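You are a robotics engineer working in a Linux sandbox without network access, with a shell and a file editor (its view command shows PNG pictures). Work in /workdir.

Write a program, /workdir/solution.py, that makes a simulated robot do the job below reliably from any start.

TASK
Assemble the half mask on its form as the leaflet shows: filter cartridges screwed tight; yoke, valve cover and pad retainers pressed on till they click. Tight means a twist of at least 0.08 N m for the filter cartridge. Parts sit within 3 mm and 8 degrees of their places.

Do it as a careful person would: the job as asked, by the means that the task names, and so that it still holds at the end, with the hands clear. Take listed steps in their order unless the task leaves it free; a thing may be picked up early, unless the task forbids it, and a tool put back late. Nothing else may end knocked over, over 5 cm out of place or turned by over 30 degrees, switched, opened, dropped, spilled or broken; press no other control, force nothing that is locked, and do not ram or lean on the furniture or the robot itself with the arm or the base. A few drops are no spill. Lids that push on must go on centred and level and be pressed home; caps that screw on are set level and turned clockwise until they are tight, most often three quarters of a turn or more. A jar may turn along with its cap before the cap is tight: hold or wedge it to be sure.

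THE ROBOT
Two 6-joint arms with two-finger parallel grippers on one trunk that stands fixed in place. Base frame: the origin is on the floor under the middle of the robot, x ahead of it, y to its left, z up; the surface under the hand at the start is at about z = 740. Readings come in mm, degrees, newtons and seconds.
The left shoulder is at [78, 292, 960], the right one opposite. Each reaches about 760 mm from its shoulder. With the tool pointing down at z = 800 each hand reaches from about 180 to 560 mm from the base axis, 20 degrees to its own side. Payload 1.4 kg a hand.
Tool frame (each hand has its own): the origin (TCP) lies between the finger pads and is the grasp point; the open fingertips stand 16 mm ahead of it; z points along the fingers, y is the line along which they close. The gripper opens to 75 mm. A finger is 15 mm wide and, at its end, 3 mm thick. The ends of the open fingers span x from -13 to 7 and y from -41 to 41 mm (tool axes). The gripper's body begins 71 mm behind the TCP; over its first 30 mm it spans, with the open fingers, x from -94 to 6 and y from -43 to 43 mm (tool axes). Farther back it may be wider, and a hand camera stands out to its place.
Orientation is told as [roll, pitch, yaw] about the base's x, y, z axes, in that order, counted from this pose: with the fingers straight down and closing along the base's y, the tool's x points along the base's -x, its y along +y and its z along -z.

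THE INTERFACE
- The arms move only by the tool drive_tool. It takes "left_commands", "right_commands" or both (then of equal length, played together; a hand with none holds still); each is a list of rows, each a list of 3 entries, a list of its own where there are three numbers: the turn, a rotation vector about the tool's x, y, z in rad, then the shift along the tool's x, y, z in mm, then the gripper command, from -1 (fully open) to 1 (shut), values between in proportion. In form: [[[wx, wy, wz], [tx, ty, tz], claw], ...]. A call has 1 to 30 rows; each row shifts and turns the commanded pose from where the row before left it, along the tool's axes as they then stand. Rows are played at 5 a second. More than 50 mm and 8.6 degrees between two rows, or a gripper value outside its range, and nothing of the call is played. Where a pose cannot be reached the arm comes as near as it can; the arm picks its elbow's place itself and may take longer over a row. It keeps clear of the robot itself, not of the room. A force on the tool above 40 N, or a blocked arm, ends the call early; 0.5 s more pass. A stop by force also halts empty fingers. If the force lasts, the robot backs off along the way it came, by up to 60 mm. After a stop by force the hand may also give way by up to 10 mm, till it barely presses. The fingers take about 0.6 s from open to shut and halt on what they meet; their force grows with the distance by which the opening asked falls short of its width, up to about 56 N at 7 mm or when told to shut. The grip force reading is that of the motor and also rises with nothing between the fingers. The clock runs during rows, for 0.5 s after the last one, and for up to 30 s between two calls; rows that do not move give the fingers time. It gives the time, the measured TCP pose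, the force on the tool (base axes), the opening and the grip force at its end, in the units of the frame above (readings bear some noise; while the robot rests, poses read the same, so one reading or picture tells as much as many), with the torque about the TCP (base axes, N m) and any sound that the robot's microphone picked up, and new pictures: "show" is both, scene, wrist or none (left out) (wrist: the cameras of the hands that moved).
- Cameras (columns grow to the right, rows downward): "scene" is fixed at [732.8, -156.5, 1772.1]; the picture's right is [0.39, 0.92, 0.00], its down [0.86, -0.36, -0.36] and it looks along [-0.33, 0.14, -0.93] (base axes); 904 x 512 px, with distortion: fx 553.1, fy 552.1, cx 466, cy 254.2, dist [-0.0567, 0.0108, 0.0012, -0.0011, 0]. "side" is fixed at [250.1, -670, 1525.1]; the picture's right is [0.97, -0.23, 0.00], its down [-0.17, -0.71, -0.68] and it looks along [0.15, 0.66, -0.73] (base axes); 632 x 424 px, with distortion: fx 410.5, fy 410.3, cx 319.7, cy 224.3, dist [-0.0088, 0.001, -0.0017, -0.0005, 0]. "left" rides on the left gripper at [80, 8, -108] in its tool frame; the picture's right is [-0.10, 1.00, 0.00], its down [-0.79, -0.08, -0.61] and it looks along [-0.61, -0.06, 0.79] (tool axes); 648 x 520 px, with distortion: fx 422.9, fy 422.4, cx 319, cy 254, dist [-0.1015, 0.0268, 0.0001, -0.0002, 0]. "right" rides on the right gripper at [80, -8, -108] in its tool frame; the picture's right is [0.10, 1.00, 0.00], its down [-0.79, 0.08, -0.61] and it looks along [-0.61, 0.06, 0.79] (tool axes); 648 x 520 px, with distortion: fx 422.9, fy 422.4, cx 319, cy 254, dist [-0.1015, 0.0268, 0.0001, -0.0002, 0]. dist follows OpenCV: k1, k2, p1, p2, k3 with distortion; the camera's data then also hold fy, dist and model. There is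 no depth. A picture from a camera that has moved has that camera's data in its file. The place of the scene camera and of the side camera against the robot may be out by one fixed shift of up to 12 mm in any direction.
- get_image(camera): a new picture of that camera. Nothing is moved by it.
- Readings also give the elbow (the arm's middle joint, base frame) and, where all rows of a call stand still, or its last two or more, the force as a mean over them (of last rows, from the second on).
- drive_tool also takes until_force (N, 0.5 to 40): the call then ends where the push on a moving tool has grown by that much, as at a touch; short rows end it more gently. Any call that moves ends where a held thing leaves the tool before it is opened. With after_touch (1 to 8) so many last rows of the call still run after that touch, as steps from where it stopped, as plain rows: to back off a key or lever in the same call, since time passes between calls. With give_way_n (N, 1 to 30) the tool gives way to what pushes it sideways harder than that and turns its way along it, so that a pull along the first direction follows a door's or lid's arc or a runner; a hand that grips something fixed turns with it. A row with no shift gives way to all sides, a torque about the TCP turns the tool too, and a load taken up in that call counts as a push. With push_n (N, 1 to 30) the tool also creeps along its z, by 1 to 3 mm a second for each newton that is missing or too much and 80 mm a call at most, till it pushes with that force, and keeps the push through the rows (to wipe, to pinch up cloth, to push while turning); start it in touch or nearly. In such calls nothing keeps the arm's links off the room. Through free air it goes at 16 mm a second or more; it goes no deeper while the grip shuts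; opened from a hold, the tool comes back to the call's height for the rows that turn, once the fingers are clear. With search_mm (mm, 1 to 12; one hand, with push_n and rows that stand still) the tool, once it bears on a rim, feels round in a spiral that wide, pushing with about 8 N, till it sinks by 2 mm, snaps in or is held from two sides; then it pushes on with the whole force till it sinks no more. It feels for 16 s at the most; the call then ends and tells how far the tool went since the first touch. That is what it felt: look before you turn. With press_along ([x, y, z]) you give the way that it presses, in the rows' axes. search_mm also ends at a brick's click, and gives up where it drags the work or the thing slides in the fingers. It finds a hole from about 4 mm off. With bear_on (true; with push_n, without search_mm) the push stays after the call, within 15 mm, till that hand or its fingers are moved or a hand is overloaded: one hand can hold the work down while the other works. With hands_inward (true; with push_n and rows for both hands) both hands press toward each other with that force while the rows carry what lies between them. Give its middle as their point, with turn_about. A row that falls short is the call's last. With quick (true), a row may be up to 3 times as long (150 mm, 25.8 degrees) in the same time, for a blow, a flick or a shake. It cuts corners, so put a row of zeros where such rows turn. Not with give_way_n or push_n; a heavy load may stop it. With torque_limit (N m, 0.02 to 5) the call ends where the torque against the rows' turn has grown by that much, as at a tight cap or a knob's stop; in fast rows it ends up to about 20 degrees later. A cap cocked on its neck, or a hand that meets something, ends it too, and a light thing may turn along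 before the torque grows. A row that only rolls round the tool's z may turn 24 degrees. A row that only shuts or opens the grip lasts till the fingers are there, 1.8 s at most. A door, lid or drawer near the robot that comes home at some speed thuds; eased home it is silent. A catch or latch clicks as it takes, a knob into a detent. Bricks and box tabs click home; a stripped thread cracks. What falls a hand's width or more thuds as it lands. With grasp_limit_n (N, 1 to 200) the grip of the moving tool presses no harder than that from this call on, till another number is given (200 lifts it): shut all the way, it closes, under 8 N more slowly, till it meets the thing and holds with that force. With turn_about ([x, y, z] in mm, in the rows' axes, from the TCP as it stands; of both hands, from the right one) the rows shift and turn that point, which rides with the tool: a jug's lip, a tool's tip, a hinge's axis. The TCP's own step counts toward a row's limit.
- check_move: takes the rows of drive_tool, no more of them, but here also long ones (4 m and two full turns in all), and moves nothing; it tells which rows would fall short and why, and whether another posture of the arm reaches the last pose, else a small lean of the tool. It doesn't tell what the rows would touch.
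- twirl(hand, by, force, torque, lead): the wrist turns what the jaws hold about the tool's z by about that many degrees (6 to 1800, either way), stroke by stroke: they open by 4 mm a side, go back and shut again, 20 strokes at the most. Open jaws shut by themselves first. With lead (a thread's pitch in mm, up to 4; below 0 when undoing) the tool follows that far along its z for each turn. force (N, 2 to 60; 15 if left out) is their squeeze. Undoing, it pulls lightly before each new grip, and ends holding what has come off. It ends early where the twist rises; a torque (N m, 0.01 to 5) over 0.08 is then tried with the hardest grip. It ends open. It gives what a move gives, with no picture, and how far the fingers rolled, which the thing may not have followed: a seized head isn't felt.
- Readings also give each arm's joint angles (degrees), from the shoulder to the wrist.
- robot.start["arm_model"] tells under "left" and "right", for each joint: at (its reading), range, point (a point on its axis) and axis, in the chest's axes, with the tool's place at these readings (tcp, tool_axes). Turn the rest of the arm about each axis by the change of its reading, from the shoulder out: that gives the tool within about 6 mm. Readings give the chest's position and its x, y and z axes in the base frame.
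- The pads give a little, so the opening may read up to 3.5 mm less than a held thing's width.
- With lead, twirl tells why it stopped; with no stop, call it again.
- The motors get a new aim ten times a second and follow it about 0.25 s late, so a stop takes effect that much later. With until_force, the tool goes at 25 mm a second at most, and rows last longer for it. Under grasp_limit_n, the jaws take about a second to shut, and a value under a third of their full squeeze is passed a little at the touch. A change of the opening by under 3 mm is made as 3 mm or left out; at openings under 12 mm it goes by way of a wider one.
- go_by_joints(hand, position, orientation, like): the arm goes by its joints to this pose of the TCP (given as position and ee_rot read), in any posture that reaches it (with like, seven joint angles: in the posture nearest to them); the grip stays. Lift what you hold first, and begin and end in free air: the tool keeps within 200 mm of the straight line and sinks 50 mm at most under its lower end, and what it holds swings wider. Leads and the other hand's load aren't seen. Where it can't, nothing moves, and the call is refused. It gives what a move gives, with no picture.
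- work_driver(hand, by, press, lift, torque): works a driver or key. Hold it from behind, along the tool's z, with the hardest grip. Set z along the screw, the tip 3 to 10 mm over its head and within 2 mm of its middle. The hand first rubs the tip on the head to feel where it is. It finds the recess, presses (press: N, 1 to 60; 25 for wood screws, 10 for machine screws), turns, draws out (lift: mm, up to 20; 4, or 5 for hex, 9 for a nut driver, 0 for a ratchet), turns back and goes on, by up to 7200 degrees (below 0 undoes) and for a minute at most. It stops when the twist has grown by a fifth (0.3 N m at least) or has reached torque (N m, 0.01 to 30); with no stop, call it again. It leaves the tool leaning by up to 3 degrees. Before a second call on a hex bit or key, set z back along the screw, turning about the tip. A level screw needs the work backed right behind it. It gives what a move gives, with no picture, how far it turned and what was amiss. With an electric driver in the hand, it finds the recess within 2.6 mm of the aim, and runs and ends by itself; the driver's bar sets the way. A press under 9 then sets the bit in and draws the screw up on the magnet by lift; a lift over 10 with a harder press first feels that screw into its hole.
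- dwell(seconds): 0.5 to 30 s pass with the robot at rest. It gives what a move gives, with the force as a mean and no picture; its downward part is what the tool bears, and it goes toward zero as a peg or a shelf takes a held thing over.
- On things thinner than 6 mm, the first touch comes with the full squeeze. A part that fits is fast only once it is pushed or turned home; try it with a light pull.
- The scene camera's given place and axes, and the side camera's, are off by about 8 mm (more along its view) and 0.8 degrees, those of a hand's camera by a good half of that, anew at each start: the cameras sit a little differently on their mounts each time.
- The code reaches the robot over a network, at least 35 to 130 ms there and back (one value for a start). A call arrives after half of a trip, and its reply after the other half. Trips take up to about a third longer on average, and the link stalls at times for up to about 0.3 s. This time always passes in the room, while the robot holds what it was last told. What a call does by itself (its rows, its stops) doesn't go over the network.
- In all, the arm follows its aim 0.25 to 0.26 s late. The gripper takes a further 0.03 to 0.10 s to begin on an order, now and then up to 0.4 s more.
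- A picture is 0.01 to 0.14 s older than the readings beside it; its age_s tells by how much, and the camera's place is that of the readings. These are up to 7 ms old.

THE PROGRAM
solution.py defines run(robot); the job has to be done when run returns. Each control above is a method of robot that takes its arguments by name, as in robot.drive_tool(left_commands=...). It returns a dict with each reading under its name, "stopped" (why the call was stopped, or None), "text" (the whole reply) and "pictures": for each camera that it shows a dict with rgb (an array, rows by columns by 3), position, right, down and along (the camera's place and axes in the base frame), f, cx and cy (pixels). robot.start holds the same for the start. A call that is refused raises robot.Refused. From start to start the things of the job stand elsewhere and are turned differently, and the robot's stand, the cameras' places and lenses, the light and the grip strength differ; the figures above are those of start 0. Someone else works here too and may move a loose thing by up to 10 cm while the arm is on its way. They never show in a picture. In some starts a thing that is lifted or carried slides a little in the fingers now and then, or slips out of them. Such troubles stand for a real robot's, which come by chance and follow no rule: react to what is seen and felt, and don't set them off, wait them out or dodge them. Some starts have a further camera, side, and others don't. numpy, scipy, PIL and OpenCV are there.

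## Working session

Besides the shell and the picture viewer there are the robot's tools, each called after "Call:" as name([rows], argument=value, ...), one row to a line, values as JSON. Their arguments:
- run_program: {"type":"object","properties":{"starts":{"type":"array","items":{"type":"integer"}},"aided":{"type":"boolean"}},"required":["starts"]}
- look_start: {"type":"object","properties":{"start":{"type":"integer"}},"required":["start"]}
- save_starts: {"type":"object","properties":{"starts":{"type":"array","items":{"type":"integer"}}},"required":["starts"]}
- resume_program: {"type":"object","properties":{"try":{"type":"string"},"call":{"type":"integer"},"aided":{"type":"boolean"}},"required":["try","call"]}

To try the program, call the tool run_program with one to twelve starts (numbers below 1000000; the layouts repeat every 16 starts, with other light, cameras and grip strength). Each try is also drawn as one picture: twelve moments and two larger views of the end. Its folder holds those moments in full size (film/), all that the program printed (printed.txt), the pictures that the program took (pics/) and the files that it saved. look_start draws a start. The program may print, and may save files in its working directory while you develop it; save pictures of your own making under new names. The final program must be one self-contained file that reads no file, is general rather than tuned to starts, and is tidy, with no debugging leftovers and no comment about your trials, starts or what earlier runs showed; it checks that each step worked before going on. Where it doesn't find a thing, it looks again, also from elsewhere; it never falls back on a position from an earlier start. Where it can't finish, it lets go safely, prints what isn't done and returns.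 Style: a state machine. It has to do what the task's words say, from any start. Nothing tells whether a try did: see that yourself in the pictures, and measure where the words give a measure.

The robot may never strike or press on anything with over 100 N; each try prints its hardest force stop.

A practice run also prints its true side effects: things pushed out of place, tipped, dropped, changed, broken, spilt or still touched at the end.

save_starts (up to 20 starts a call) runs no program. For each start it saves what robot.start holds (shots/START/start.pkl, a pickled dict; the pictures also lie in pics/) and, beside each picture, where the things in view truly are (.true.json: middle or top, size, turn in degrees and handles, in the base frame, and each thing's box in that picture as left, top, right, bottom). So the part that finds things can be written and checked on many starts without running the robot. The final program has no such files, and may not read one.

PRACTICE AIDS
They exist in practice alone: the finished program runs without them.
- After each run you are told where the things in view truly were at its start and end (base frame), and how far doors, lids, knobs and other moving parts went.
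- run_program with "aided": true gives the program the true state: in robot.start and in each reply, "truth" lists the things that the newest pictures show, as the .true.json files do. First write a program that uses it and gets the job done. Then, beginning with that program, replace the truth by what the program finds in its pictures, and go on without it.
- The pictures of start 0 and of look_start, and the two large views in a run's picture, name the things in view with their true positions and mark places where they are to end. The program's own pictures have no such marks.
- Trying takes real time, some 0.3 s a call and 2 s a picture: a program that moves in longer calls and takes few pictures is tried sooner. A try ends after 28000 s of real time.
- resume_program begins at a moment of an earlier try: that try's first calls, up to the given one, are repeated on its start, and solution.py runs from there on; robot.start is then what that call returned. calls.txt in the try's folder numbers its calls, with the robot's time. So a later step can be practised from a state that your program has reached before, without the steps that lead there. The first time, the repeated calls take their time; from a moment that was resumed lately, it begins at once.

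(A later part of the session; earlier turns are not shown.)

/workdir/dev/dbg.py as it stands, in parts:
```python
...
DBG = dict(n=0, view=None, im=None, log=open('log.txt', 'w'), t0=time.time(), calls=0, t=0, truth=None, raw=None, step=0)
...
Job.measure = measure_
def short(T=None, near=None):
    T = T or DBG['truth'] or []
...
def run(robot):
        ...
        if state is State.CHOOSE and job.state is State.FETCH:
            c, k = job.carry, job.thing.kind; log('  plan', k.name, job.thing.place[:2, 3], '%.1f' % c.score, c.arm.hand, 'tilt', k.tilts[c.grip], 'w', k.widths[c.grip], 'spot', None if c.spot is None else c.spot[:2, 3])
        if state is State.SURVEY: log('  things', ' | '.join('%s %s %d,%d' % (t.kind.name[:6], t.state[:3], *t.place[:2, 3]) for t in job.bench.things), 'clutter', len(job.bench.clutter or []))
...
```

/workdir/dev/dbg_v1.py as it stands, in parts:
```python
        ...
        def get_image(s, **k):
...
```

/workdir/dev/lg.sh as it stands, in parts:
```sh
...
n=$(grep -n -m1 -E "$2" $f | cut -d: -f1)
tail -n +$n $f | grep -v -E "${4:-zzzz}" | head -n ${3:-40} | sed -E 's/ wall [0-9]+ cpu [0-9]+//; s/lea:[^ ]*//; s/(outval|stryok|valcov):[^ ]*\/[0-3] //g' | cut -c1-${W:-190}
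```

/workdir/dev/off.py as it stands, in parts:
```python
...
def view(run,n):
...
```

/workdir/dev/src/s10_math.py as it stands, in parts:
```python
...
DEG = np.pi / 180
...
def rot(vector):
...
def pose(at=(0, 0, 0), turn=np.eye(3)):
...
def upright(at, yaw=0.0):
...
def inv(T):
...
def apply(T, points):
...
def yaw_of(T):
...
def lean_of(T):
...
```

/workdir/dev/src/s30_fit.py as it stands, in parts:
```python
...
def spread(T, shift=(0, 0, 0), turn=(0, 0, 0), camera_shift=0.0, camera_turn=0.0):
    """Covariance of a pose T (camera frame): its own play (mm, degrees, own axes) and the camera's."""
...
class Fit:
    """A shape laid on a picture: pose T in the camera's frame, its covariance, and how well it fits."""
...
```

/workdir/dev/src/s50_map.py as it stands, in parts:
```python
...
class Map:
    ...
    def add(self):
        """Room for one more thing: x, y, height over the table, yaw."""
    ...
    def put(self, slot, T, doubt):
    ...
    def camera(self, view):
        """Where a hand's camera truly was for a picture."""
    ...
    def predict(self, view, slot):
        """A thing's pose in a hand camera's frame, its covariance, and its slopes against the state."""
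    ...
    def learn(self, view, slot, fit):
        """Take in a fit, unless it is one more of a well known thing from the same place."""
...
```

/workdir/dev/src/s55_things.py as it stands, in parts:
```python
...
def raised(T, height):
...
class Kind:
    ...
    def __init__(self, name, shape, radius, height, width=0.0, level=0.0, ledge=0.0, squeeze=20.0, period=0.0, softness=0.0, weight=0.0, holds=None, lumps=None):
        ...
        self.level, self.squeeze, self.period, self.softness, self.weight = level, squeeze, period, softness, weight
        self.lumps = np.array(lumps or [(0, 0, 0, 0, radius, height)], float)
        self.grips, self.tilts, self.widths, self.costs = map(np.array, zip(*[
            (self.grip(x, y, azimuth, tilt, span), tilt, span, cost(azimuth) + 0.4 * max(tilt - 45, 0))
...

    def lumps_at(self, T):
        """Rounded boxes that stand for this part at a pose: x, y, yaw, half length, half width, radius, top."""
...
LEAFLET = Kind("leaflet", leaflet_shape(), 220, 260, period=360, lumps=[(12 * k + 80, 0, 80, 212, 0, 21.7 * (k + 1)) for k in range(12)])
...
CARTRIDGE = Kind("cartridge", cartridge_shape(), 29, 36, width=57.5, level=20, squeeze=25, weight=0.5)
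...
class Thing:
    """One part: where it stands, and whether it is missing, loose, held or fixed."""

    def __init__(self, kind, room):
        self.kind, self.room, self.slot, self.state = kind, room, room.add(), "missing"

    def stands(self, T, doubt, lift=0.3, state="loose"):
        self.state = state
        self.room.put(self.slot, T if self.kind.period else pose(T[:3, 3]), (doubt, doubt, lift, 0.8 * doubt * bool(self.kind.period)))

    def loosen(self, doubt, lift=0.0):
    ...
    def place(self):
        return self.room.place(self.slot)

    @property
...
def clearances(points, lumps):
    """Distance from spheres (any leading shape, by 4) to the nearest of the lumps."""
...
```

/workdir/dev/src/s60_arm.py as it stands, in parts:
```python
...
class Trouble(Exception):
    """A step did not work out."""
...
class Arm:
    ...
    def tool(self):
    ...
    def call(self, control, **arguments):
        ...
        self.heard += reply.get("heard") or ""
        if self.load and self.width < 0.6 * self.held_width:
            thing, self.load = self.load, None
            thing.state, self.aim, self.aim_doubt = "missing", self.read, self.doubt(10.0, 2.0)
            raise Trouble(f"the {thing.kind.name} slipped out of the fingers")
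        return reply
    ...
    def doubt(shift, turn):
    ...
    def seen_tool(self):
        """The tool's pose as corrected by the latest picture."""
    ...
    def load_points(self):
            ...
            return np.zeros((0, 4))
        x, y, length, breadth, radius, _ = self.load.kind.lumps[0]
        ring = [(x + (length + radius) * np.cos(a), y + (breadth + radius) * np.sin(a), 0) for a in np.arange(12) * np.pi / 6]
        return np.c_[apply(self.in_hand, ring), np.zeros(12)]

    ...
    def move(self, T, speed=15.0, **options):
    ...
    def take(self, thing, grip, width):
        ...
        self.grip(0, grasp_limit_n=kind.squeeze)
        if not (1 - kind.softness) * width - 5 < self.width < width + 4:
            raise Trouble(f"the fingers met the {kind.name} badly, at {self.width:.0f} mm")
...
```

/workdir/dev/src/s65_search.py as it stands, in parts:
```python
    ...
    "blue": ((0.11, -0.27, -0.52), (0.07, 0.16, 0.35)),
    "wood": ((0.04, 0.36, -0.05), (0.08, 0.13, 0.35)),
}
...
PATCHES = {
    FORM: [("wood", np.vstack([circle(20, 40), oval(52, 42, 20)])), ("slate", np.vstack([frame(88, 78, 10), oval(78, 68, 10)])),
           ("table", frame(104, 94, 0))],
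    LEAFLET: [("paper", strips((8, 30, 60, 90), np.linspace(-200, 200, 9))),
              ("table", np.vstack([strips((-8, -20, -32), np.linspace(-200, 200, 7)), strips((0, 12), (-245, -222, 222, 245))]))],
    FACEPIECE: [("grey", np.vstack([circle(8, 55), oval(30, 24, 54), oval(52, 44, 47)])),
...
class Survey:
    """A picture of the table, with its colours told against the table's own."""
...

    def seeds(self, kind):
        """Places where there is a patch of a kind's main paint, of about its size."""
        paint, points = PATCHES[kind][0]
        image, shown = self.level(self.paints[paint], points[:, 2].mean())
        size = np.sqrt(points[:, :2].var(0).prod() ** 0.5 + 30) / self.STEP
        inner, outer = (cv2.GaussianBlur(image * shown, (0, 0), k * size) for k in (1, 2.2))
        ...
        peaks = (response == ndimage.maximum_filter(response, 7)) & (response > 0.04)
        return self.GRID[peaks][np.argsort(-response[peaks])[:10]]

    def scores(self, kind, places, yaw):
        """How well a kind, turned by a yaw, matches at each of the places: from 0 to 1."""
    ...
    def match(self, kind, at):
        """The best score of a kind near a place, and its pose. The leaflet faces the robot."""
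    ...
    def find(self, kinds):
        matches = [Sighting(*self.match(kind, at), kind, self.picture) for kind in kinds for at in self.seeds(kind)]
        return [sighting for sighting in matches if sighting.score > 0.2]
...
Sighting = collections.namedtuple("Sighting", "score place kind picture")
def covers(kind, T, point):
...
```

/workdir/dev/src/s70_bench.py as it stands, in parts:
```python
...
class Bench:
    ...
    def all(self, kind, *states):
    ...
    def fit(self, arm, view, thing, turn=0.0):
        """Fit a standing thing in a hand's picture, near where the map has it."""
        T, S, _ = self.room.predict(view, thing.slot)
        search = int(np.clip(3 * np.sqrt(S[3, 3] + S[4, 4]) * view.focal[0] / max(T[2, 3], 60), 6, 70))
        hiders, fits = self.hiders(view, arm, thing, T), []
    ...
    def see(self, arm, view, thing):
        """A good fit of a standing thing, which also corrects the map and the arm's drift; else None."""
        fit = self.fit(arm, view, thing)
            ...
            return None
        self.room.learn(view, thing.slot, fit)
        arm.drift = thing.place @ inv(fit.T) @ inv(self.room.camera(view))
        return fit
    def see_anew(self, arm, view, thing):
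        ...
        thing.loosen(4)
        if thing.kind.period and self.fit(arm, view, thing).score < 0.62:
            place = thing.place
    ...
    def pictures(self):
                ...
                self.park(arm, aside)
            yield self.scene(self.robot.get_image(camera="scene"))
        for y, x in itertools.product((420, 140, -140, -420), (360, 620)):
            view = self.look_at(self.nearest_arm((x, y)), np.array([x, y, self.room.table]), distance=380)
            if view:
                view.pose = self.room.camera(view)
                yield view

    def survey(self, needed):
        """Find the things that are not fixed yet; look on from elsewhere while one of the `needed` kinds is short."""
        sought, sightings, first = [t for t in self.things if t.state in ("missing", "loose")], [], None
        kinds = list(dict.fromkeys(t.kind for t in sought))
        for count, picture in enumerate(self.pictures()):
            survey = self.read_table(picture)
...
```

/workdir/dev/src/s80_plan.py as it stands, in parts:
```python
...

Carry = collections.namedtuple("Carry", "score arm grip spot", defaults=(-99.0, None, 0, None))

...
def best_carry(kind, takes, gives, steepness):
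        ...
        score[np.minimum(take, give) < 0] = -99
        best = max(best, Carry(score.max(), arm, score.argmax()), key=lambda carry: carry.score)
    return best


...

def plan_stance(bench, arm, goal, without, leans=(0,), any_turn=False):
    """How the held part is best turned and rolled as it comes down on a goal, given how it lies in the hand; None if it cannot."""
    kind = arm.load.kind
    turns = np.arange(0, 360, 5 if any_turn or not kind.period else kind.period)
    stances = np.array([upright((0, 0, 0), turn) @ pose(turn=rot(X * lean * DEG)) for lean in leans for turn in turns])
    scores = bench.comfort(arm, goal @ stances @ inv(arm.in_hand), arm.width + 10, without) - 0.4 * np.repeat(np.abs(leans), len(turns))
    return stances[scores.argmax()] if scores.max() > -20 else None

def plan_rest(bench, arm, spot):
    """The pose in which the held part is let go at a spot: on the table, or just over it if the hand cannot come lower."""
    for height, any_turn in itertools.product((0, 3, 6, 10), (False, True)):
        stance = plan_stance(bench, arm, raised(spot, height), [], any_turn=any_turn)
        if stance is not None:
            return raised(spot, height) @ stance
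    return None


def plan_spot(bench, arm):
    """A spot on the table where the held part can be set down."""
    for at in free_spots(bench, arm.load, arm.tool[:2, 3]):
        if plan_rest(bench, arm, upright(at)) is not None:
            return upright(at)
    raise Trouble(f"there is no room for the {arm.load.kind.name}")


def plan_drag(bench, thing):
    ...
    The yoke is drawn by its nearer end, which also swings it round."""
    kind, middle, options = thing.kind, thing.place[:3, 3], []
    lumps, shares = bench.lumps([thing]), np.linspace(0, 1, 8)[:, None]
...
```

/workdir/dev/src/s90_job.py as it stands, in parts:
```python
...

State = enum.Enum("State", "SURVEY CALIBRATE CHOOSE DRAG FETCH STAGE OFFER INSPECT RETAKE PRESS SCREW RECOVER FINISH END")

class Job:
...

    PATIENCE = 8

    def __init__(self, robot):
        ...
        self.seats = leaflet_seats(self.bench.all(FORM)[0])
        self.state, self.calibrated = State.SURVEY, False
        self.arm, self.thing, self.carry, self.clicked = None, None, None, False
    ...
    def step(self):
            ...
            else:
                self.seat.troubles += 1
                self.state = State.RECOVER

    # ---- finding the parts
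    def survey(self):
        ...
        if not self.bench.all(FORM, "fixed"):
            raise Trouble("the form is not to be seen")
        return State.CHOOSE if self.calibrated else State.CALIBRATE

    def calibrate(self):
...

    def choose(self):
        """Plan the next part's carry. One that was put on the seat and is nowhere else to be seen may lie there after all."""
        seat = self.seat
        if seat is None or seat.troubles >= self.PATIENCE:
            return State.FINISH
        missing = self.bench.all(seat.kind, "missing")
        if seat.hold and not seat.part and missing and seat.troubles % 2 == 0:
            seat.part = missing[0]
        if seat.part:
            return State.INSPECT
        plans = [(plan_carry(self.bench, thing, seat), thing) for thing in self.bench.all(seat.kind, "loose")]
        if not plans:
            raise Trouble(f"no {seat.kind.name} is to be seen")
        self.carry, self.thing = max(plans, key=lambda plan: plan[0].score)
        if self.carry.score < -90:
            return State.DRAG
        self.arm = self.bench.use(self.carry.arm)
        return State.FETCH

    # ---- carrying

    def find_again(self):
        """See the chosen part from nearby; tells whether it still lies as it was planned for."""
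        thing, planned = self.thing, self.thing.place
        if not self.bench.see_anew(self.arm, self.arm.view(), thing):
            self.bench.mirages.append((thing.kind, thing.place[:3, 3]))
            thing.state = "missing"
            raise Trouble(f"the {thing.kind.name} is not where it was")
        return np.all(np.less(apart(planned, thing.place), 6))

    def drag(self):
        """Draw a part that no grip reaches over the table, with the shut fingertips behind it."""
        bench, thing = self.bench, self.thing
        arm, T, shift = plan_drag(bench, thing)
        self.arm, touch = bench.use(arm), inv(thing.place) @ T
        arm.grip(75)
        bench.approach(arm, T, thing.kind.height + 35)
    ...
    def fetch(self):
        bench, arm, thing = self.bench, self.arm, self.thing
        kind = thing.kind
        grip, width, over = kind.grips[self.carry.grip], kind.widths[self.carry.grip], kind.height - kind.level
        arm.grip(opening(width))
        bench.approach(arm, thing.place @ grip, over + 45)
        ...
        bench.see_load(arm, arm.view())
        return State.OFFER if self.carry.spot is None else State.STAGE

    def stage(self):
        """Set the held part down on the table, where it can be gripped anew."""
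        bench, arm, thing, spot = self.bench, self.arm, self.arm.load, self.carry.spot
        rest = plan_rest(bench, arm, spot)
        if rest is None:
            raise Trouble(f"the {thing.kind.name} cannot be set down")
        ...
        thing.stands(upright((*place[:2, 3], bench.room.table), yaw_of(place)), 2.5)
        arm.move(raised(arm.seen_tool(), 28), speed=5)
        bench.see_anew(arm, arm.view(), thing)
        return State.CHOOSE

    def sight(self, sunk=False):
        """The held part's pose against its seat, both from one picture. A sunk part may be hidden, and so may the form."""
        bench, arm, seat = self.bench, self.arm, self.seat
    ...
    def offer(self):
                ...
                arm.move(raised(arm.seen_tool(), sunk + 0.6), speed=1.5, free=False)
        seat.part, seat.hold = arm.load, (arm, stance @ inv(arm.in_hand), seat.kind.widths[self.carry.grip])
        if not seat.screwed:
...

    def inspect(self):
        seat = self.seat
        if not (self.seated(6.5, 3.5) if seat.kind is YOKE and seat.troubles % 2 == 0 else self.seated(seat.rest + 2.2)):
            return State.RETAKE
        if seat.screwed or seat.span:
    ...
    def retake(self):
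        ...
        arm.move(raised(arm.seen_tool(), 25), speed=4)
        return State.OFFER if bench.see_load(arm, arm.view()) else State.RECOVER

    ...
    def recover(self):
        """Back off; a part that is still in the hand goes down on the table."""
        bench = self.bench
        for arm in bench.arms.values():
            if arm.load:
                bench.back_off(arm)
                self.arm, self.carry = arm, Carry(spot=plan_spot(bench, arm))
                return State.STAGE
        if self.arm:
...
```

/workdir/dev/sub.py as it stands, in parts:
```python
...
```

```bash
cd /workdir/dev; grep -E '^==' ../runs/052_start111/log.txt | sed -n '/c415 /,/dust pad/p' | sed -E 's/ wall [0-9]+ cpu [0-9]+//; s/lea:[^ ]*//; s/(outval|stryok|valcov):[^ ]*\/[0-3] //g' | cut -c1-190; python vv.py 052_start111 87 88 89 93 c2 s0.5; for f in $(grep -l -E 'slipped|left the tool' ../runs/04*/log.txt ../runs/05*/log.txt); do echo $f; grep -B3 -m1 -E 'slipped' $f | cut -c1-110; done
```

```text
== c415 t668 OFFER cartridge right | masfac:554,-21,783/-91/0 inlval:555,-60,820/-126/0 inlval:558,19,820/137/0 filcar:381,-254,784/-136/0
== c424 t686 INSPECT cartridge right | masfac:554,-21,783/-91/0 inlval:555,-60,820/-126/0 inlval:558,19,820/137/0 filcar:558,20,843/-114/0 
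== c434 t704 RETAKE cartridge right | masfac:554,-20,783/-91/0 inlval:555,-60,822/-112/12 inlval:552,19,824/87/43 filcar:547,18,831/-112/19 
== c445 t726 RECOVER cartridge right | masfac:554,-20,783/-90/0 inlval:556,-60,820/-110/0 inlval:554,17,824/113/35 filcar:552,13,867/-95/16 
== c446 t730 STAGE cartridge right | masfac:554,-20,783/-90/0 inlval:556,-60,820/-110/0 inlval:554,17,824/113/35 filcar:552,13,867/-95/16 
== c453 t744 CHOOSE cartridge right | masfac:554,-20,783/-90/0 inlval:556,-60,820/-110/0 inlval:554,17,824/113/35 
== c453 t744 FETCH cartridge right | masfac:554,-20,783/-90/0 inlval:556,-60,820/-110/0 inlval:554,17,824/113/35 
== c469 t766 OFFER cartridge right | masfac:554,-20,783/-90/0 inlval:556,-60,820/-110/0 inlval:554,17,824/113/35 filcar:382,90,782/-108/0 
== c487 t791 INSPECT cartridge right | masfac:554,-20,783/-90/0 inlval:556,-60,820/-110/0 inlval:554,17,824/113/34 filcar:557,20,843/-130/0 
== c488 t791 SCREW cartridge right | masfac:554,-20,783/-90/0 inlval:556,-60,820/-110/0 inlval:552,12,827/108/16 filcar:557,20,835/-130/4 
== c574 t987 CHOOSE cartridge right | masfac:554,-20,783/-90/0 inlval:557,-60,820/-111/0 inlval:556,20,821/104/10 filcar:556,20,826/-30/0 
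== c574 t987 FETCH cartridge right | masfac:554,-20,783/-90/0 inlval:557,-60,820/-111/0 inlval:556,20,821/104/10 filcar:556,20,826/-30/0 
== c577 t997 CHOOSE cartridge right | masfac:554,-20,783/-90/0 inlval:557,-60,820/-111/0 inlval:556,20,821/104/10 filcar:556,20,826/-30/0 
== c577 t997 FETCH cartridge right | masfac:554,-20,783/-90/0 inlval:557,-60,820/-111/0 inlval:556,20,821/104/10 filcar:556,20,826/-30/0 
== c598 t1023 STAGE cartridge right | masfac:554,-20,783/-90/0 inlval:557,-60,820/-111/0 inlval:556,20,821/104/10 filcar:742,-292,779/-34/0 filcar:556,20,826/-30/0 
== c606 t1041 CHOOSE cartridge right | masfac:554,-20,783/-90/0 inlval:557,-60,820/-111/0 inlval:556,20,821/104/10 filcar:556,20,826/-30/0 
== c606 t1041 FETCH cartridge right | masfac:554,-20,783/-90/0 inlval:557,-60,820/-111/0 inlval:556,20,821/104/10 filcar:556,20,826/-30/0 
== c628 t1068 OFFER cartridge right | masfac:554,-20,783/-90/0 inlval:557,-60,820/-111/0 inlval:556,20,821/104/10 filcar:381,99,779/18/0 filcar:556,20,826/-30/0 
== c647 t1093 INSPECT cartridge right | masfac:554,-20,783/-90/0 inlval:557,-60,820/-111/0 inlval:556,20,821/104/10 filcar:556,-60,840/-34/0 filcar:556,20,826/-30/0 
== c648 t1093 SCREW cartridge right | masfac:554,-20,783/-90/0 inlval:556,-60,820/-112/0 inlval:556,20,821/104/9 filcar:556,-60,832/-34/0 filcar:556,20,826/-30/0 
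== c742 t1286 CHOOSE dust pad left | masfac:554,-20,783/-91/0 inlval:556,-60,820/-112/0 inlval:556,19,820/101/0 filcar:555,-60,826/145/0 filcar:556,20,826/-30/0 
../runs/043_start0/log.txt
    v038 see outlet valve OK s 0.89 n 69 sur 0.2 at [606.  328.5 738.1] 0.0 drift [ 0.  -0.2  0.1]
      settle True 3 [-0.1  0.6 -0.1]
    v039 see outlet valve OK s 0.88 n 70 sur 0.4 at [606.  328.5 738.1] 0.0 drift [0.3 0.6 0.5]
!! FETCH: the outlet valve slipped out of the fingers
../runs/043_start3/log.txt
    v062 see inlet valve OK s 0.85 n 68 sur 1.1 at [634.  284.5 738.4] 0.0 drift [1.1 1.4 1.8]
      settle True 3 [0.3 0.  0.7]
    v063 see inlet valve OK s 0.84 n 69 sur 1.2 at [634.  284.5 738.4] 0.0 drift [1.  1.1 2. ]
!! FETCH: the inlet valve slipped out of the fingers
../runs/043_start6/log.txt
    v039 see inlet valve OK s 0.88 n 66 sur 0.3 at [475.9  29.4 738.3] 0.0 drift [-0.4  0.2 -0. ]
      settle True 1 [-0.2  0.3 -0.5]
    v040 see inlet valve OK s 0.86 n 66 sur 0.4 at [475.9  29.4 738.3] 0.0 drift [-0.5  0.5 -0.4]
!! FETCH: the inlet valve slipped out of the fingers
../runs/045_start3/log.txt
== c554 t848 wall 676 cpu 62 OFFER cartridge right | masfac:554,-121,783/-90/0 inlval:555,-161,820/76/0 inlval
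  t=850 c555 STOPPED stopped in row 5 (right hand): the held thing left the tool; the commanded pose is now th
  t=850 c555 reply {'stopped in row 5 (right hand)': 'the held thing left the tool; the commanded pose is now 
!! OFFER: the cartridge slipped out of the fingers
../runs/046_start6/log.txt
../runs/046_start7/log.txt
../runs/048_start9/log.txt
== c558 t825 wall 713 cpu 53 OFFER cartridge right | masfac:553,-120,783/-90/0 inlval:556,-160,820/-164/0 inlv
  t=828 c559 STOPPED stopped in row 7 (right hand): the held thing left the tool; the commanded pose is now th
  t=828 c559 reply {'stopped in row 7 (right hand)': 'the held thing left the tool; the commanded pose is now 
!! OFFER: the cartridge slipped out of the fingers
../runs/049_start107/log.txt
== c49 t115 wall 111 cpu 20 STAGE facepiece left | masfac:696,179,795/112/1
  t=118 c50 STOPPED stopped in row 7 (left hand): the held thing left the tool; the commanded pose is now the 
  t=118 c50 reply {'stopped in row 7 (left hand)': 'the held thing left the tool; the commanded pose is now th
!! STAGE: the facepiece slipped out of the fingers
../runs/051_start104/log.txt
== c855 t1400 wall 1092 cpu 101 OFFER dust pad right | masfac:554,-21,783/-91/0 inlval:557,19,820/137/0 inlval
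  t=1405 c856 STOPPED stopped in row 16 (right hand): the held thing left the tool; the commanded pose is now 
  t=1405 c856 reply {'stopped in row 16 (right hand)': 'the held thing left the tool; the commanded pose is no
!! OFFER: the dust pad slipped out of the fingers
../runs/052_start110/log.txt
    v099 see cartridge OK s 0.71 n 185 sur 1.5 at [ 739.5 -188.6  739.9] 0.0 drift [0.9 2.7 1.8]
  t=769 c485 STOPPED stopped in row 7 (right hand): the held thing left the tool; the commanded pose is now th
  t=769 c485 reply {'stopped in row 7 (right hand)': 'the held thing left the tool; the commanded pose is now 
!! FETCH: the cartridge slipped out of the fingers
../runs/052_start119/log.txt
  t=758 c503 reply {'stopped in row 6 (right hand)': 'the held thing left the tool; the commanded pose is now 
!! FETCH: the arm was stopped: stopped in row 6 (right hand): the held thing left the tool; the commanded pose
== c503 t758 wall 859 cpu 53 RECOVER cartridge right | masfac:553,-170,783/-90/0 inlval:555,-210,820/-113/0 in
!! RECOVER: the cartridge slipped out of the fingers
```

View /tmp/v.png

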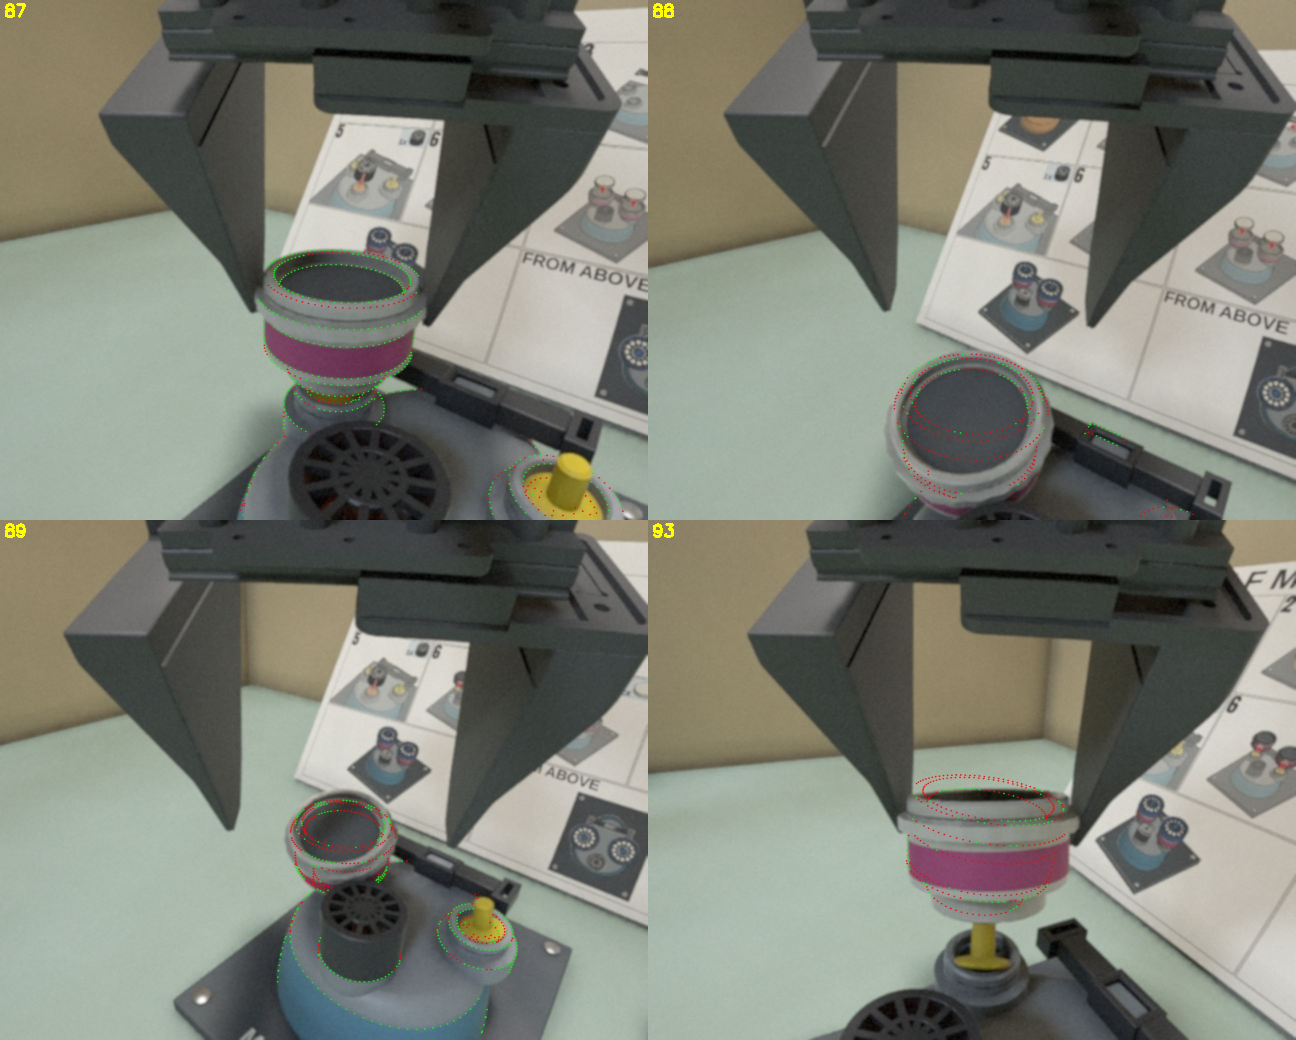

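```bash
cd /workdir/dev; cp -r src bak/src_052; cat off.py st.py | head -60; python - <<'E'
import sys,pickle,glob,cv2,numpy as np
exec(open('/workdir/solution.py').read().split('# ---- debugging hooks')[0])
# tone of magenta in hand views
for run in ['108','110','112','113','115','117','118','119']:
    d='/workdir/runs/052_start'+run
    L=[l for l in open(d+'/log.txt') if 'see cartridge OK' in l][0]; n=int(L.split()[0][1:])
    v=pickle.load(open(d+'/v%03d.pkl'%n,'rb')); fs=sorted(glob.glob(d+'/pics/%03d_*.png'%v['call']))
    rgb=cv2.imread(fs[0])[:,:,::-1].astype(np.float32)
    r,g,b=np.moveaxis(np.log(rgb+4),-1,0); tone=np.dstack([(r+b)/2-g,(r-b)/2,(r+g+b)/3])
    tab=np.median(tone[tone[...,0]<np.percentile(tone[...,0],30)],0); m=tone[...,0]-tab[0]>0.35
    m=cv2.erode(m.astype(np.uint8),np.ones((3,3)))>0
    print(run,m.sum(),(tone[m]-tab).mean(0).round(2),(tone[m]-tab).std(0).round(2))
E
```

```text
# offline replay of a saved view: from off import *; b,a,v = view('038_start1', 0)
import glob,pickle,json,sys,os,time,cv2,numpy as np
exec(''.join(open(f).read() for f in sorted(glob.glob('/workdir/dev/src/s*.py'))))
np.set_printoptions(suppress=True, precision=2, linewidth=220)
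KINDS={k.name:k for k in list(globals().values()) if isinstance(k,Kind)}
class R:
    start=pickle.load(open('/workdir/shots/0/start.pkl','rb')); Refused=RuntimeError
def view(run,n):
    d=pickle.load(open('/workdir/runs/%s/v%03d.pkl'%(run,n),'rb'))
    f=[p for p in sorted(glob.glob('/workdir/runs/%s/pics/*.png'%run),key=lambda p:int(os.path.basename(p).split('_')[0])) if ('left' in p or 'right' in p) and '/000_' not in p][n]
    data=dict(d['data'],rgb=cv2.imread(f)[:,:,::-1]); job=Job(R); b=job.bench
    b.room.state,b.room.cover=d['room'][0].copy(),d['room'][1].astype(float)
    for t,(_,st) in zip(b.things,d['things']): t.state=st
    a=b.arms[d['hand']]; a.eye=d['eye']; v=Picture(data); v.hand=d['hand']; read=v.pose@inv(d.get('mount',a.mount)); v.q=joints_for(v.hand,read); v.mask_hand(a.eye,d['width'])
    a.readings.update({v.hand+'_position':read[:3,3],v.hand+'_ee_rot':Rotation.from_matrix(read[:3,:3]@DOWN.T).as_euler('xyz',degrees=True),v.hand+'_grip_width':d['width']})
    a.drift=d['tool']@inv(a.tool); a.in_hand,a.gripped=d['in_hand'],d['gripped']
    if d['load']:
        a.load=b.all(KINDS[d['load']],'held')[0]; a.shapes=[a.load.kind.shape.squashed(a.in_hand[1,:3],s) for s in np.arange(1,.999-a.load.kind.softness,-.025)]
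    v.truth=d['truth']; v.job=job
    return b,a,v
def show(v,fits,crop=None,z=2):
    im=cv2.resize((255*(v.rgb/255).clip(0,1)**.7).astype(np.uint8),None,fx=z,fy=z,interpolation=cv2.INTER_CUBIC)
    for f in fits:
        if f and f.count:
            for q,h in zip(f.outline.pixels,f.hits): cv2.circle(im,tuple(np.rint(((q+.5)*z-.5)*4).astype(int)),4,(0,255,0) if h>.5 else (255,0,0),-1,cv2.LINE_AA,2)
    im=im[::-1,::-1]
    return im if crop is None else im[crop[1]*z//2:crop[3]*z//2,crop[0]*z//2:crop[2]*z//2]
# offline state loader: from st import *; job = load('043_start7', 74)
import glob,pickle,os,sys
os.makedirs('/tmp/st',exist_ok=True); _cwd=os.getcwd(); os.chdir('/tmp/st')
exec(''.join(open(f).read() for f in sorted(glob.glob('/workdir/dev/src/s*.py'))+['/workdir/dev/dbg.py']))
os.chdir(_cwd)
class R:
    start=None; Refused=RuntimeError
def load(run,n):
    r=R(); job=DBG['job']=restore(r,'/workdir/runs/%s/state_%d.pkl'%(run,n)); return jobTraceback (most recent call last):
  File "<stdin>", line 8, in <module>
IndexError: list index out of range
```

```bash
cd /workdir/dev; python - <<'E'
from off import *
for run in ['108','110','112','113','115','117','118','119']:
    d='/workdir/runs/052_start'+run
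    L=[l for l in open(d+'/log.txt') if 'see cartridge OK' in l and 'at [' in l]; L=L[[i for i,l in enumerate(L)][2]]; n=int(L.split()[0][1:])
    b,a,v=view('052_start'+run,n); rgb=v.rgb
    r,g,b=np.moveaxis(np.log(rgb+4),-1,0); tone=np.dstack([(r+b)/2-g,(r-b)/2,(r+g+b)/3])
    tab=np.median(tone[tone[...,0]<np.percentile(tone[...,0],30)],0); m=tone[...,0]-tab[0]>0.35
    m=cv2.erode(m.astype(np.uint8),np.ones((3,3)))>0
    print(run,m.sum(),(tone[m]-tab).mean(0).round(2),(tone[m]-tab).std(0).round(2))
E
```

```text
108 516 [ 0.67  0.2  -1.09] [0.05 0.02 0.07]
110 1949 [ 0.78  0.16 -0.51] [0.06 0.02 0.09]
112 4724 [ 0.81  0.15 -0.22] [0.11 0.03 0.16]
113 1013 [ 0.65  0.17 -0.76] [0.13 0.16 0.35]
115 3562 [ 0.78  0.17 -0.79] [0.08 0.03 0.11]
117 647 [ 0.79  0.17 -0.56] [0.07 0.01 0.04]
118 1423 [ 0.68  0.21 -0.93] [0.08 0.08 0.21]
119 849 [ 0.58  0.2  -0.56] [0.12 0.2  0.28]
```

```bash
cd /workdir/dev; python - <<'E'
from sub import *
# ---- things
sub(T,'''        self.lumps = np.array(lumps or [(0, 0, 0, 0, radius, height)], float)
''','''        self.lumps, self.middle = np.array(lumps or [(0, 0, 0, 0, radius, height)], float), Z * height / 2
''')
sub(T,'''    def lumps_at(self, T):''','''    def tumbles(self, middle):
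        """Poses in which this part may have come to lie about a point. Only the round ones are thought to overturn."""
        for lean in (0, 20) if self.period else np.linspace(0, 180, 9):
            for azimuth in np.linspace(0, 2 * np.pi, max(1, round(14 * np.sin(lean * DEG))), endpoint=False):
                for yaw in np.arange(0, max(self.period, 1), 20):
                    R = rot(rot(Z * azimuth)[:, 0] * lean * DEG) @ rot(Z * yaw * DEG)
                    yield pose(middle - R @ self.middle, R)

    def lumps_at(self, T):''')
sub(T,'''    """One part: where it stands, and whether it is missing, loose, held or fixed."""
''','''    """One part: where it stands, and whether it is missing, loose, held, fixed, or stray (lying anyhow, after a fall)."""
''')
sub(T,'''        self.kind, self.room, self.slot, self.state = kind, room, room.add(), "missing"

    def stands(self, T, doubt, lift=0.3, state="loose"):
        self.state = state
        self.room.put(self.slot, T if self.kind.period else pose(T[:3, 3]), (doubt, doubt, lift, 0.8 * doubt * bool(self.kind.period)))
''','''        self.kind, self.room, self.slot, self.state, self.lean = kind, room, room.add(), "missing", np.eye(4)

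    def stands(self, T, doubt, lift=0.3, state="loose"):
        self.room.put(self.slot, T if self.kind.period else pose(T[:3, 3]), (doubt, doubt, lift, 0.8 * doubt * bool(self.kind.period)))
        self.state, self.lean = state, inv(self.room.place(self.slot)) @ T if state == "stray" else np.eye(4)
''')
sub(T,"        return self.room.place(self.slot)\n","        return self.room.place(self.slot) @ self.lean\n")
# ---- arm
sub(A,'''        if self.load and self.width < 0.6 * self.held_width:
            thing, self.load = self.load, None
            thing.state, self.aim, self.aim_doubt = "missing", self.read, self.doubt(10.0, 2.0)
''','''        if self.load and (self.width < 0.6 * self.held_width or "left the tool" in (reply.get("stopped") or "")):
            thing, self.load, self.aim, self.aim_doubt = self.load, None, self.read, self.doubt(10.0, 2.0)
            thing.stands(self.tool @ self.in_hand, 50, state="missing")
''')
sub(A,'''        ring = [(x + (length + radius) * np.cos(a), y + (breadth + radius) * np.sin(a), 0) for a in np.arange(12) * np.pi / 6]
        return np.c_[apply(self.in_hand, ring), np.zeros(12)]''','''        rings = [(x + (length + radius) * np.cos(a), y + (breadth + radius) * np.sin(a), z) for a in np.arange(12) * np.pi / 6 for z in (0, top)]
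        return np.c_[apply(self.in_hand, rings), np.zeros(24)]''')
sub(A,"x, y, length, breadth, radius, _ = self.load.kind.lumps[0]","x, y, length, breadth, radius, top = self.load.kind.lumps[0]")
sub(A,"if not (1 - kind.softness) * width - 5 < self.width < width + 4:","if not max((1 - kind.softness) * width - 7.5, 2) < self.width < width + 4:")
# ---- search
sub(S,'''    "wood": ((0.04''','''    "magenta": ((0.75, 0.18, -0.65), (0.18, 0.08, 0.45)),
    "wood": ((0.04''')
sub(S,'''    def seeds(self, kind):
        """Places where there is a patch of a kind's main paint, of about its size."""
        paint, points = PATCHES[kind][0]
        image, shown = self.level(self.paints[paint], points[:, 2].mean())
''','''    def seeds(self, kind, paint=None):
        """Places where there is a patch of a paint (else of a kind's main one), of about the kind's size."""
        main, points = PATCHES[kind][0]
        image, shown = self.level(self.paints[paint or main], points[:, 2].mean())
''')
sub(S,'''        return self.GRID[peaks][np.argsort(-response[peaks])[:10]]''','''        return [np.r_[at, self.table + points[:, 2].mean()] for at in self.GRID[peaks][np.argsort(-response[peaks])[:10]]]''')
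sub(S,"Sighting(*self.match(kind, at), kind","Sighting(*self.match(kind, at[:2]), kind")
# ---- bench
sub(B,'''        """Fit a standing thing in a hand's picture, near where the map has it."""
        T, S, _ = self.room.predict(view, thing.slot)
''','''        """Fit a thing in a hand's picture, near where the map has it."""
        T, S, _ = self.room.predict(view, thing.slot)
        if thing.state == "stray":
            T, S = T @ thing.lean, S + spread(T @ thing.lean, 0, (5, 5, 0))
''')
sub(B,'''        """A good fit of a standing thing, which also corrects the map and the arm's drift; else None."""''','''        """A good fit of a thing, which also corrects the map and the arm's drift; else None."""''')
sub(B,'''        self.room.learn(view, thing.slot, fit)
        arm.drift''','''        if thing.state == "stray":
            thing.stands(self.room.camera(view) @ fit.T, 3, 3, "stray")
        else:
            self.room.learn(view, thing.slot, fit)
        arm.drift''')
sub(B,"if thing.kind.period and self.fit(arm, view, thing).score < 0.62:",'if thing.kind.period and thing.standing and self.fit(arm, view, thing).score < 0.62:')
sub(B,'''            yield self.scene(self.robot.get_image(camera="scene"))
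        for y, x in itertools.product((420, 140, -140, -420), (360, 620)):
            view = self.look_at(self.nearest_arm((x, y)), np.array([x, y, self.room.table]), distance=380)
            if view:
                view.pose = self.room.camera(view)
                yield view
''','''            yield self.scene(self.robot.get_image(camera="scene"))
        yield from self.hand_views()

    def hand_views(self, first=()):
        """The hands' pictures of the `first` (point, turn, distance), then of the whole table."""
        table = [(np.array([x, y, self.room.table]), 0, 380) for y in (420, 140, -140, -420) for x in (360, 620)]
        for point, turn, distance in [*first, *table]:
            view = self.look_at(self.nearest_arm(point), point, turn, distance)
            if view:
                view.pose = self.room.camera(view)
                yield view
''')
sub(B,'''[t for t in self.things if t.state in ("missing", "loose")], [], None''','''[t for t in self.things if t.state in ("missing", "loose", "stray")], [], None''')
open(B,'a').write('''
    # ---- finding a part that has fallen

    def hunt(self, thing):
        """Look for a part in any pose, first where it was last known; one that is seen from two sides is stray, or loose again."""
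        kind, last = thing.kind, np.minimum(thing.place[:3, 3], (np.inf, np.inf, self.room.table + 50))
        for view in self.hand_views([(last, 0, 250), (last, 40, 270)]):
            arm, seeds = self.arms[view.hand], Survey(view, self.room.table).seeds(kind, "magenta" if kind is CARTRIDGE else None)
            middles = [middle for middle in (self.landing(kind, view.pose[:3, 3], seed) for seed in seeds) if self.unexplained(kind, middle)]
            score, place = max([self.fit_anyhow(arm, view, thing, middle) for middle in middles[:3]], key=lambda fit: fit[0], default=(0, None))
            if score > 0.5 and self.unexplained(kind, apply(place, kind.middle)):
                thing.stands(place, 5, 5, "stray")
                second = self.look_at(arm, apply(place, kind.middle), -30, 200)
                if second and self.see(arm, second, thing):
                    if lean_of(thing.place) < 6 and thing.place[2, 3] < self.room.table + 5:
                        thing.stands(upright((*thing.place[:2, 3], self.room.table), yaw_of(thing.place)), 4)
                    return
        thing.stands(pose(last), 50, state="missing")

    def landing(self, kind, eye, point):
        """Where a part's middle would be on the line of sight through a point, if it lay on whatever is there."""
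        line = eye + np.linspace(0.2, 1.3, 200)[:, None] * (point - eye)
        gaps = np.minimum(clearances(np.c_[line, np.zeros(200)], self.lumps()), line[:, 2] - self.room.table)
        return line[np.argmax(gaps < 0.45 * kind.height)]

    def unexplained(self, kind, middle):
        """Whether a part seen at a point would be neither one that is known already nor a print on the leaflet."""
        return not any(covers(LEAFLET, t.place, middle) if t.kind is LEAFLET else
                       t.kind is kind and np.linalg.norm(apply(t.place, kind.middle) - middle) < kind.radius + 4 for t in self.things if t.standing)

    def fit_anyhow(self, arm, view, thing, middle):
        """The best score and pose of a part that lies in any way near a point; in doubt it is right side up."""
        kind, back, found = thing.kind, inv(view.pose), []
        for place in kind.tumbles(middle):
            T = back @ place
            fit = Fit(view, kind.shape, T, spread(T, 12, (12, 12, 12 * bool(kind.period))), 40, self.hiders(view, arm, thing, T), reaches=(16, 10, 6, 4, 3))
            found.append(((fit.score - 0.0004 * lean_of(view.pose @ fit.T)) * (fit.count > 30), view.pose @ fit.T))
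        return max(found, key=lambda fit: fit[0])
''')
# ---- plan
sub(P,'''Carry = collections.namedtuple("Carry", "score arm grip spot", defaults=(-99.0, None, 0, None))''',
 '''Carry = collections.namedtuple("Carry", "score arm grip width spot", defaults=(-99.0, None, None, 0.0, None))''')
sub(P,'''        best = max(best, Carry(score.max(), arm, score.argmax()), key=lambda carry: carry.score)
    return best
''','''        best = max(best, Carry(score.max(), arm, kind.grips[score.argmax()], kind.widths[score.argmax()]), key=lambda carry: carry.score)
    return best
''')
sub(P,'''def plan_stance(bench, arm, goal, without, leans=(0,), any_turn=False):
    """How the held part is best turned and rolled as it comes down on a goal, given how it lies in the hand; None if it cannot."""
''','''def plan_rescue(bench, thing):
    """The carry for a stray part: the fingers close across its axis, and come as nearly from its top as they can."""
    kind, place, best = thing.kind, thing.place, Carry()
    deeper = 0.15 * kind.widths[0] * np.sin(min(lean_of(place), 90) * DEG)
    level = upright(apply(place, kind.middle) - kind.middle - Z * deeper, yaw_of(place) * bool(kind.period))
    grips = inv(place) @ level @ kind.grips
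    askew, tilts = np.abs(grips[:, 2, 1]), np.arctan2(-grips[:, 2, 0], -grips[:, 2, 2]) / DEG
    for arm in bench.arms.values():
        comforts = grip_comforts(bench, arm, thing, level)
        score = np.minimum(comforts, 12) - 30 * askew - 0.4 * np.maximum(np.abs(tilts - 10) - 30, 0) - 0.05 * np.abs(kind.tilts - 12) - kind.costs
        score[(comforts < 0) | (askew > 0.3)] = -99
        best = max(best, Carry(score.max(), arm, grips[score.argmax()], kind.widths[score.argmax()]), key=lambda carry: carry.score)
    return best


def plan_stance(bench, arm, goal, without, leans=(0,), any_turn=False, about=X):
    """How the held part is best turned and rolled as it comes down on a goal, given how it lies in the hand; None if it cannot."""
''')
sub(P,"@ pose(turn=rot(X * lean * DEG)) for lean in leans for turn in turns])","@ pose(turn=rot(about * lean * DEG)) for lean in leans for turn in turns])")
sub(P,'''    """The pose in which the held part is let go at a spot: on the table, or just over it if the hand cannot come lower."""
    for height, any_turn in itertools.product((0, 3, 6, 10), (False, True)):
        stance = plan_stance(bench, arm, raised(spot, height), [], any_turn=any_turn)
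        if stance is not None:
            return raised(spot, height) @ stance
    return None
''','''    """The pose in which the held part is let go at a spot: on the table, else just over it, else as upright as the hand can hold it."""
    about, rim = arm.in_hand[1, :3], np.vstack([data[:, 0] for data, *_ in arm.load.kind.shape.edges])
    options = [(height, 0, any_turn) for height in (0, 3, 6, 10) for any_turn in (False, True)]
    options += [(2 - min((rim @ rot(about * lean * DEG)[2]).min(), 0), lean, True) for size in range(8, 140, 8) for lean in (-size, size)]
    for height, lean, any_turn in options:
        stance = plan_stance(bench, arm, raised(spot, height), [], (lean,), any_turn, about)
        if stance is not None:
            return raised(spot, height) @ stance
    return None
''')
sub(P,"    return stances[scores.argmax()] if scores.max() > -20 else None","    return stances[scores.argmax()] if scores.max() > -90 else None")
sub(P,'''    """A spot on the table where the held part can be set down."""
    for at in free_spots(bench, arm.load, arm.tool[:2, 3]):
        if plan_rest(bench, arm, upright(at)) is not None:
            return upright(at)
    raise Trouble(f"there is no room for the {arm.load.kind.name}")
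''','''    """A spot on the table where the held part can be set down, as upright as may be."""
    rests = {at: plan_rest(bench, arm, upright(at)) for at in free_spots(bench, arm.load, arm.tool[:2, 3])}
    leans = {at: lean_of(rest) + 2 * rank for rank, (at, rest) in enumerate(rests.items()) if rest is not None}
    if not leans:
        raise Trouble(f"there is no room for the {arm.load.kind.name}")
    return upright(min(leans, key=leans.get))
''')
sub(P,"kind, middle, options = thing.kind, thing.place[:3, 3], []","kind, middle, options = thing.kind, np.r_[apply(thing.place, thing.kind.middle)[:2], bench.room.table], []")
# ---- job
sub(J,"CHOOSE DRAG","CHOOSE HUNT DRAG")
sub(J,"PATIENCE = 8","PATIENCE = 10")
sub(J,"self.state, self.calibrated = State.SURVEY, False","self.state, self.calibrated, self.hunted, self.shaken = State.SURVEY, False, False, False")
sub(J,'''            raise Trouble("the form is not to be seen")
''','''            raise Trouble("the form is not to be seen")
        self.hunted = False
''')
s=open(J).read(); a=s.index('    def choose(self):'); b=s.index('    # ---- carrying')
open(J,'w').write(s[:a]+'''    def choose(self):
        bench, seat = self.bench, self.seat
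        if seat is None or seat.troubles >= self.PATIENCE:
            return State.FINISH
        if seat.part:
            return State.INSPECT
        if bench.all(seat.kind, "missing") and not self.hunted:
            return State.HUNT
        plans = [(plan_rescue(bench, thing), thing) for thing in bench.all(seat.kind, "stray")]
        if self.shaken and not plans:
            self.doubt_unfastened()
            return State.CHOOSE
        plans = plans or [(plan_carry(bench, thing, seat), thing) for thing in bench.all(seat.kind, "loose")]
        if not plans:
            raise Trouble(f"no {seat.kind.name} is to be seen")
        self.carry, self.thing = max(plans, key=lambda plan: plan[0].score)
        if self.carry.score < -90:
            return State.DRAG
        self.arm = bench.use(self.carry.arm)
        return State.FETCH

    def doubt_unfastened(self):
        """After a mishap, the valves and pads that nothing holds down yet are to be inspected again."""
        self.shaken = False
        for seat in self.seats:
            if seat.done and seat.kind.softness:
                seat.done = any(other.done and (other.span or other.screwed) and other.base is seat.base
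                                and np.allclose(other.local[:2, 3], seat.local[:2, 3]) for other in self.seats)

    def hunt(self):
        self.seat.troubles += 1
        self.hunted = True
        self.bench.hunt(self.bench.all(self.seat.kind, "missing")[0])
        return State.CHOOSE

'''+s[b:])
sub(J,'''        kind = thing.kind
        grip, width, over = kind.grips[self.carry.grip], kind.widths[self.carry.grip], kind.height - kind.level
''','''        kind, grip, width, stray = thing.kind, self.carry.grip, self.carry.width, thing.state == "stray"
        over = kind.height - kind.level + stray * 0.3 * width
''')
sub(J,'''        return State.OFFER if self.carry.spot is None else State.STAGE

    def stage(self):
        """Set the held part down on the table, where it can be gripped anew."""
        bench, arm, thing, spot = self.bench, self.arm, self.arm.load, self.carry.spot
        rest = plan_rest(bench, arm, spot)
''','''        return State.OFFER if self.carry.spot is None and not stray else State.STAGE

    def stage(self):
        """Set the held part down on the table, where it can be gripped anew. One that is not upright yet is looked for again."""
        bench, arm, thing = self.bench, self.arm, self.arm.load
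        rest = plan_rest(bench, arm, plan_spot(bench, arm) if self.carry.spot is None else self.carry.spot)
''')
sub(J,'''        arm.move(raised(arm.seen_tool(), 28), speed=5)
        bench.see_anew(arm, arm.view(), thing)
''','''        arm.move(raised(arm.seen_tool(), 28), speed=5)
        if lean_of(place) > 20:
            thing.state, self.hunted = "missing", False
        else:
            bench.see_anew(arm, arm.view(), thing)
''')
sub(J,"seat.kind.widths[self.carry.grip])","self.carry.width)")
sub(J,'''    def inspect(self):
        seat = self.seat
''','''    def inspect(self):
        seat = self.seat
        self.arm = self.bench.use(seat.hold[0])
''')
sub(J,'''        seat.troubles += 1
        self.arm, part.state = bench.use(arm), "missing"
''','''        seat.troubles += 1
        self.arm, self.shaken, part.state = bench.use(arm), True, "missing"
''')
sub(J,'''        return State.OFFER if bench.see_load(arm, arm.view()) else State.RECOVER''','''        return State.OFFER if bench.see_load(arm, arm.view()) and not seat.screwed else State.RECOVER''')
sub(J,'''        bench = self.bench
        for arm in bench.arms.values():
            if arm.load:
                bench.back_off(arm)
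                self.arm, self.carry = arm, Carry(spot=plan_spot(bench, arm))
''','''        bench, self.shaken = self.bench, True
        for arm in bench.arms.values():
            if arm.load:
                bench.back_off(arm)
                self.arm, self.carry = arm, Carry()
''')
s=open('dbg.py').read()
s=s.replace("'tilt', k.tilts[c.grip], 'w', k.widths[c.grip]","'tilt %.0f' % (np.arctan2(-c.grip[2, 0], -c.grip[2, 2]) / DEG), 'w', c.width, job.thing.state, '%.0f' % lean_of(job.thing.place)")
s=s.replace("def short(T=None","""_fa = Bench.fit_anyhow
def fa_(self, arm, view, thing, middle):
    r = _fa(self, arm, view, thing, middle); log('    v%03d anyhow' % view.n, middle.round(), '-> %.2f' % r[0], apply(r[1], thing.kind.middle).round(), 'lean %.0f' % lean_of(r[1]), '|', short(DBG['truth'])); return r
Bench.fit_anyhow = fa_
def short(T=None""")
open('dbg.py','w').write(s)
E
grep -n "CHOOSE cartridge\|CHOOSE dust\|CHOOSE valve\|CHOOSE inlet\|CHOOSE retainer\|CHOOSE yoke\|CHOOSE outlet" ../runs/052_start118/log.txt | cut -c1-70
```

```text
57:== c65 t132 wall 132 cpu 21 CHOOSE yoke left | masfac:554,-120,783/
103:== c146 t240 wall 230 cpu 28 CHOOSE outlet valve right | masfac:55
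129:== c172 t284 wall 284 cpu 31 CHOOSE inlet valve left | masfac:554,
157:== c207 t336 wall 336 cpu 36 CHOOSE inlet valve right | masfac:554
203:== c266 t400 wall 421 cpu 41 CHOOSE valve cover right | masfac:554
242:== c316 t467 wall 506 cpu 45 CHOOSE cartridge right | masfac:554,-
321:== c427 t669 wall 747 cpu 52 CHOOSE cartridge right | masfac:553,-
411:== c573 t905 wall 1010 cpu 61 CHOOSE dust pad right | masfac:554,-
441:== c615 t955 wall 1061 cpu 66 CHOOSE dust pad right | masfac:554,-
472:== c653 t1007 wall 1107 cpu 70 CHOOSE retainer right | masfac:554,
522:== c710 t1099 wall 1211 cpu 75 CHOOSE retainer right | masfac:554,
```

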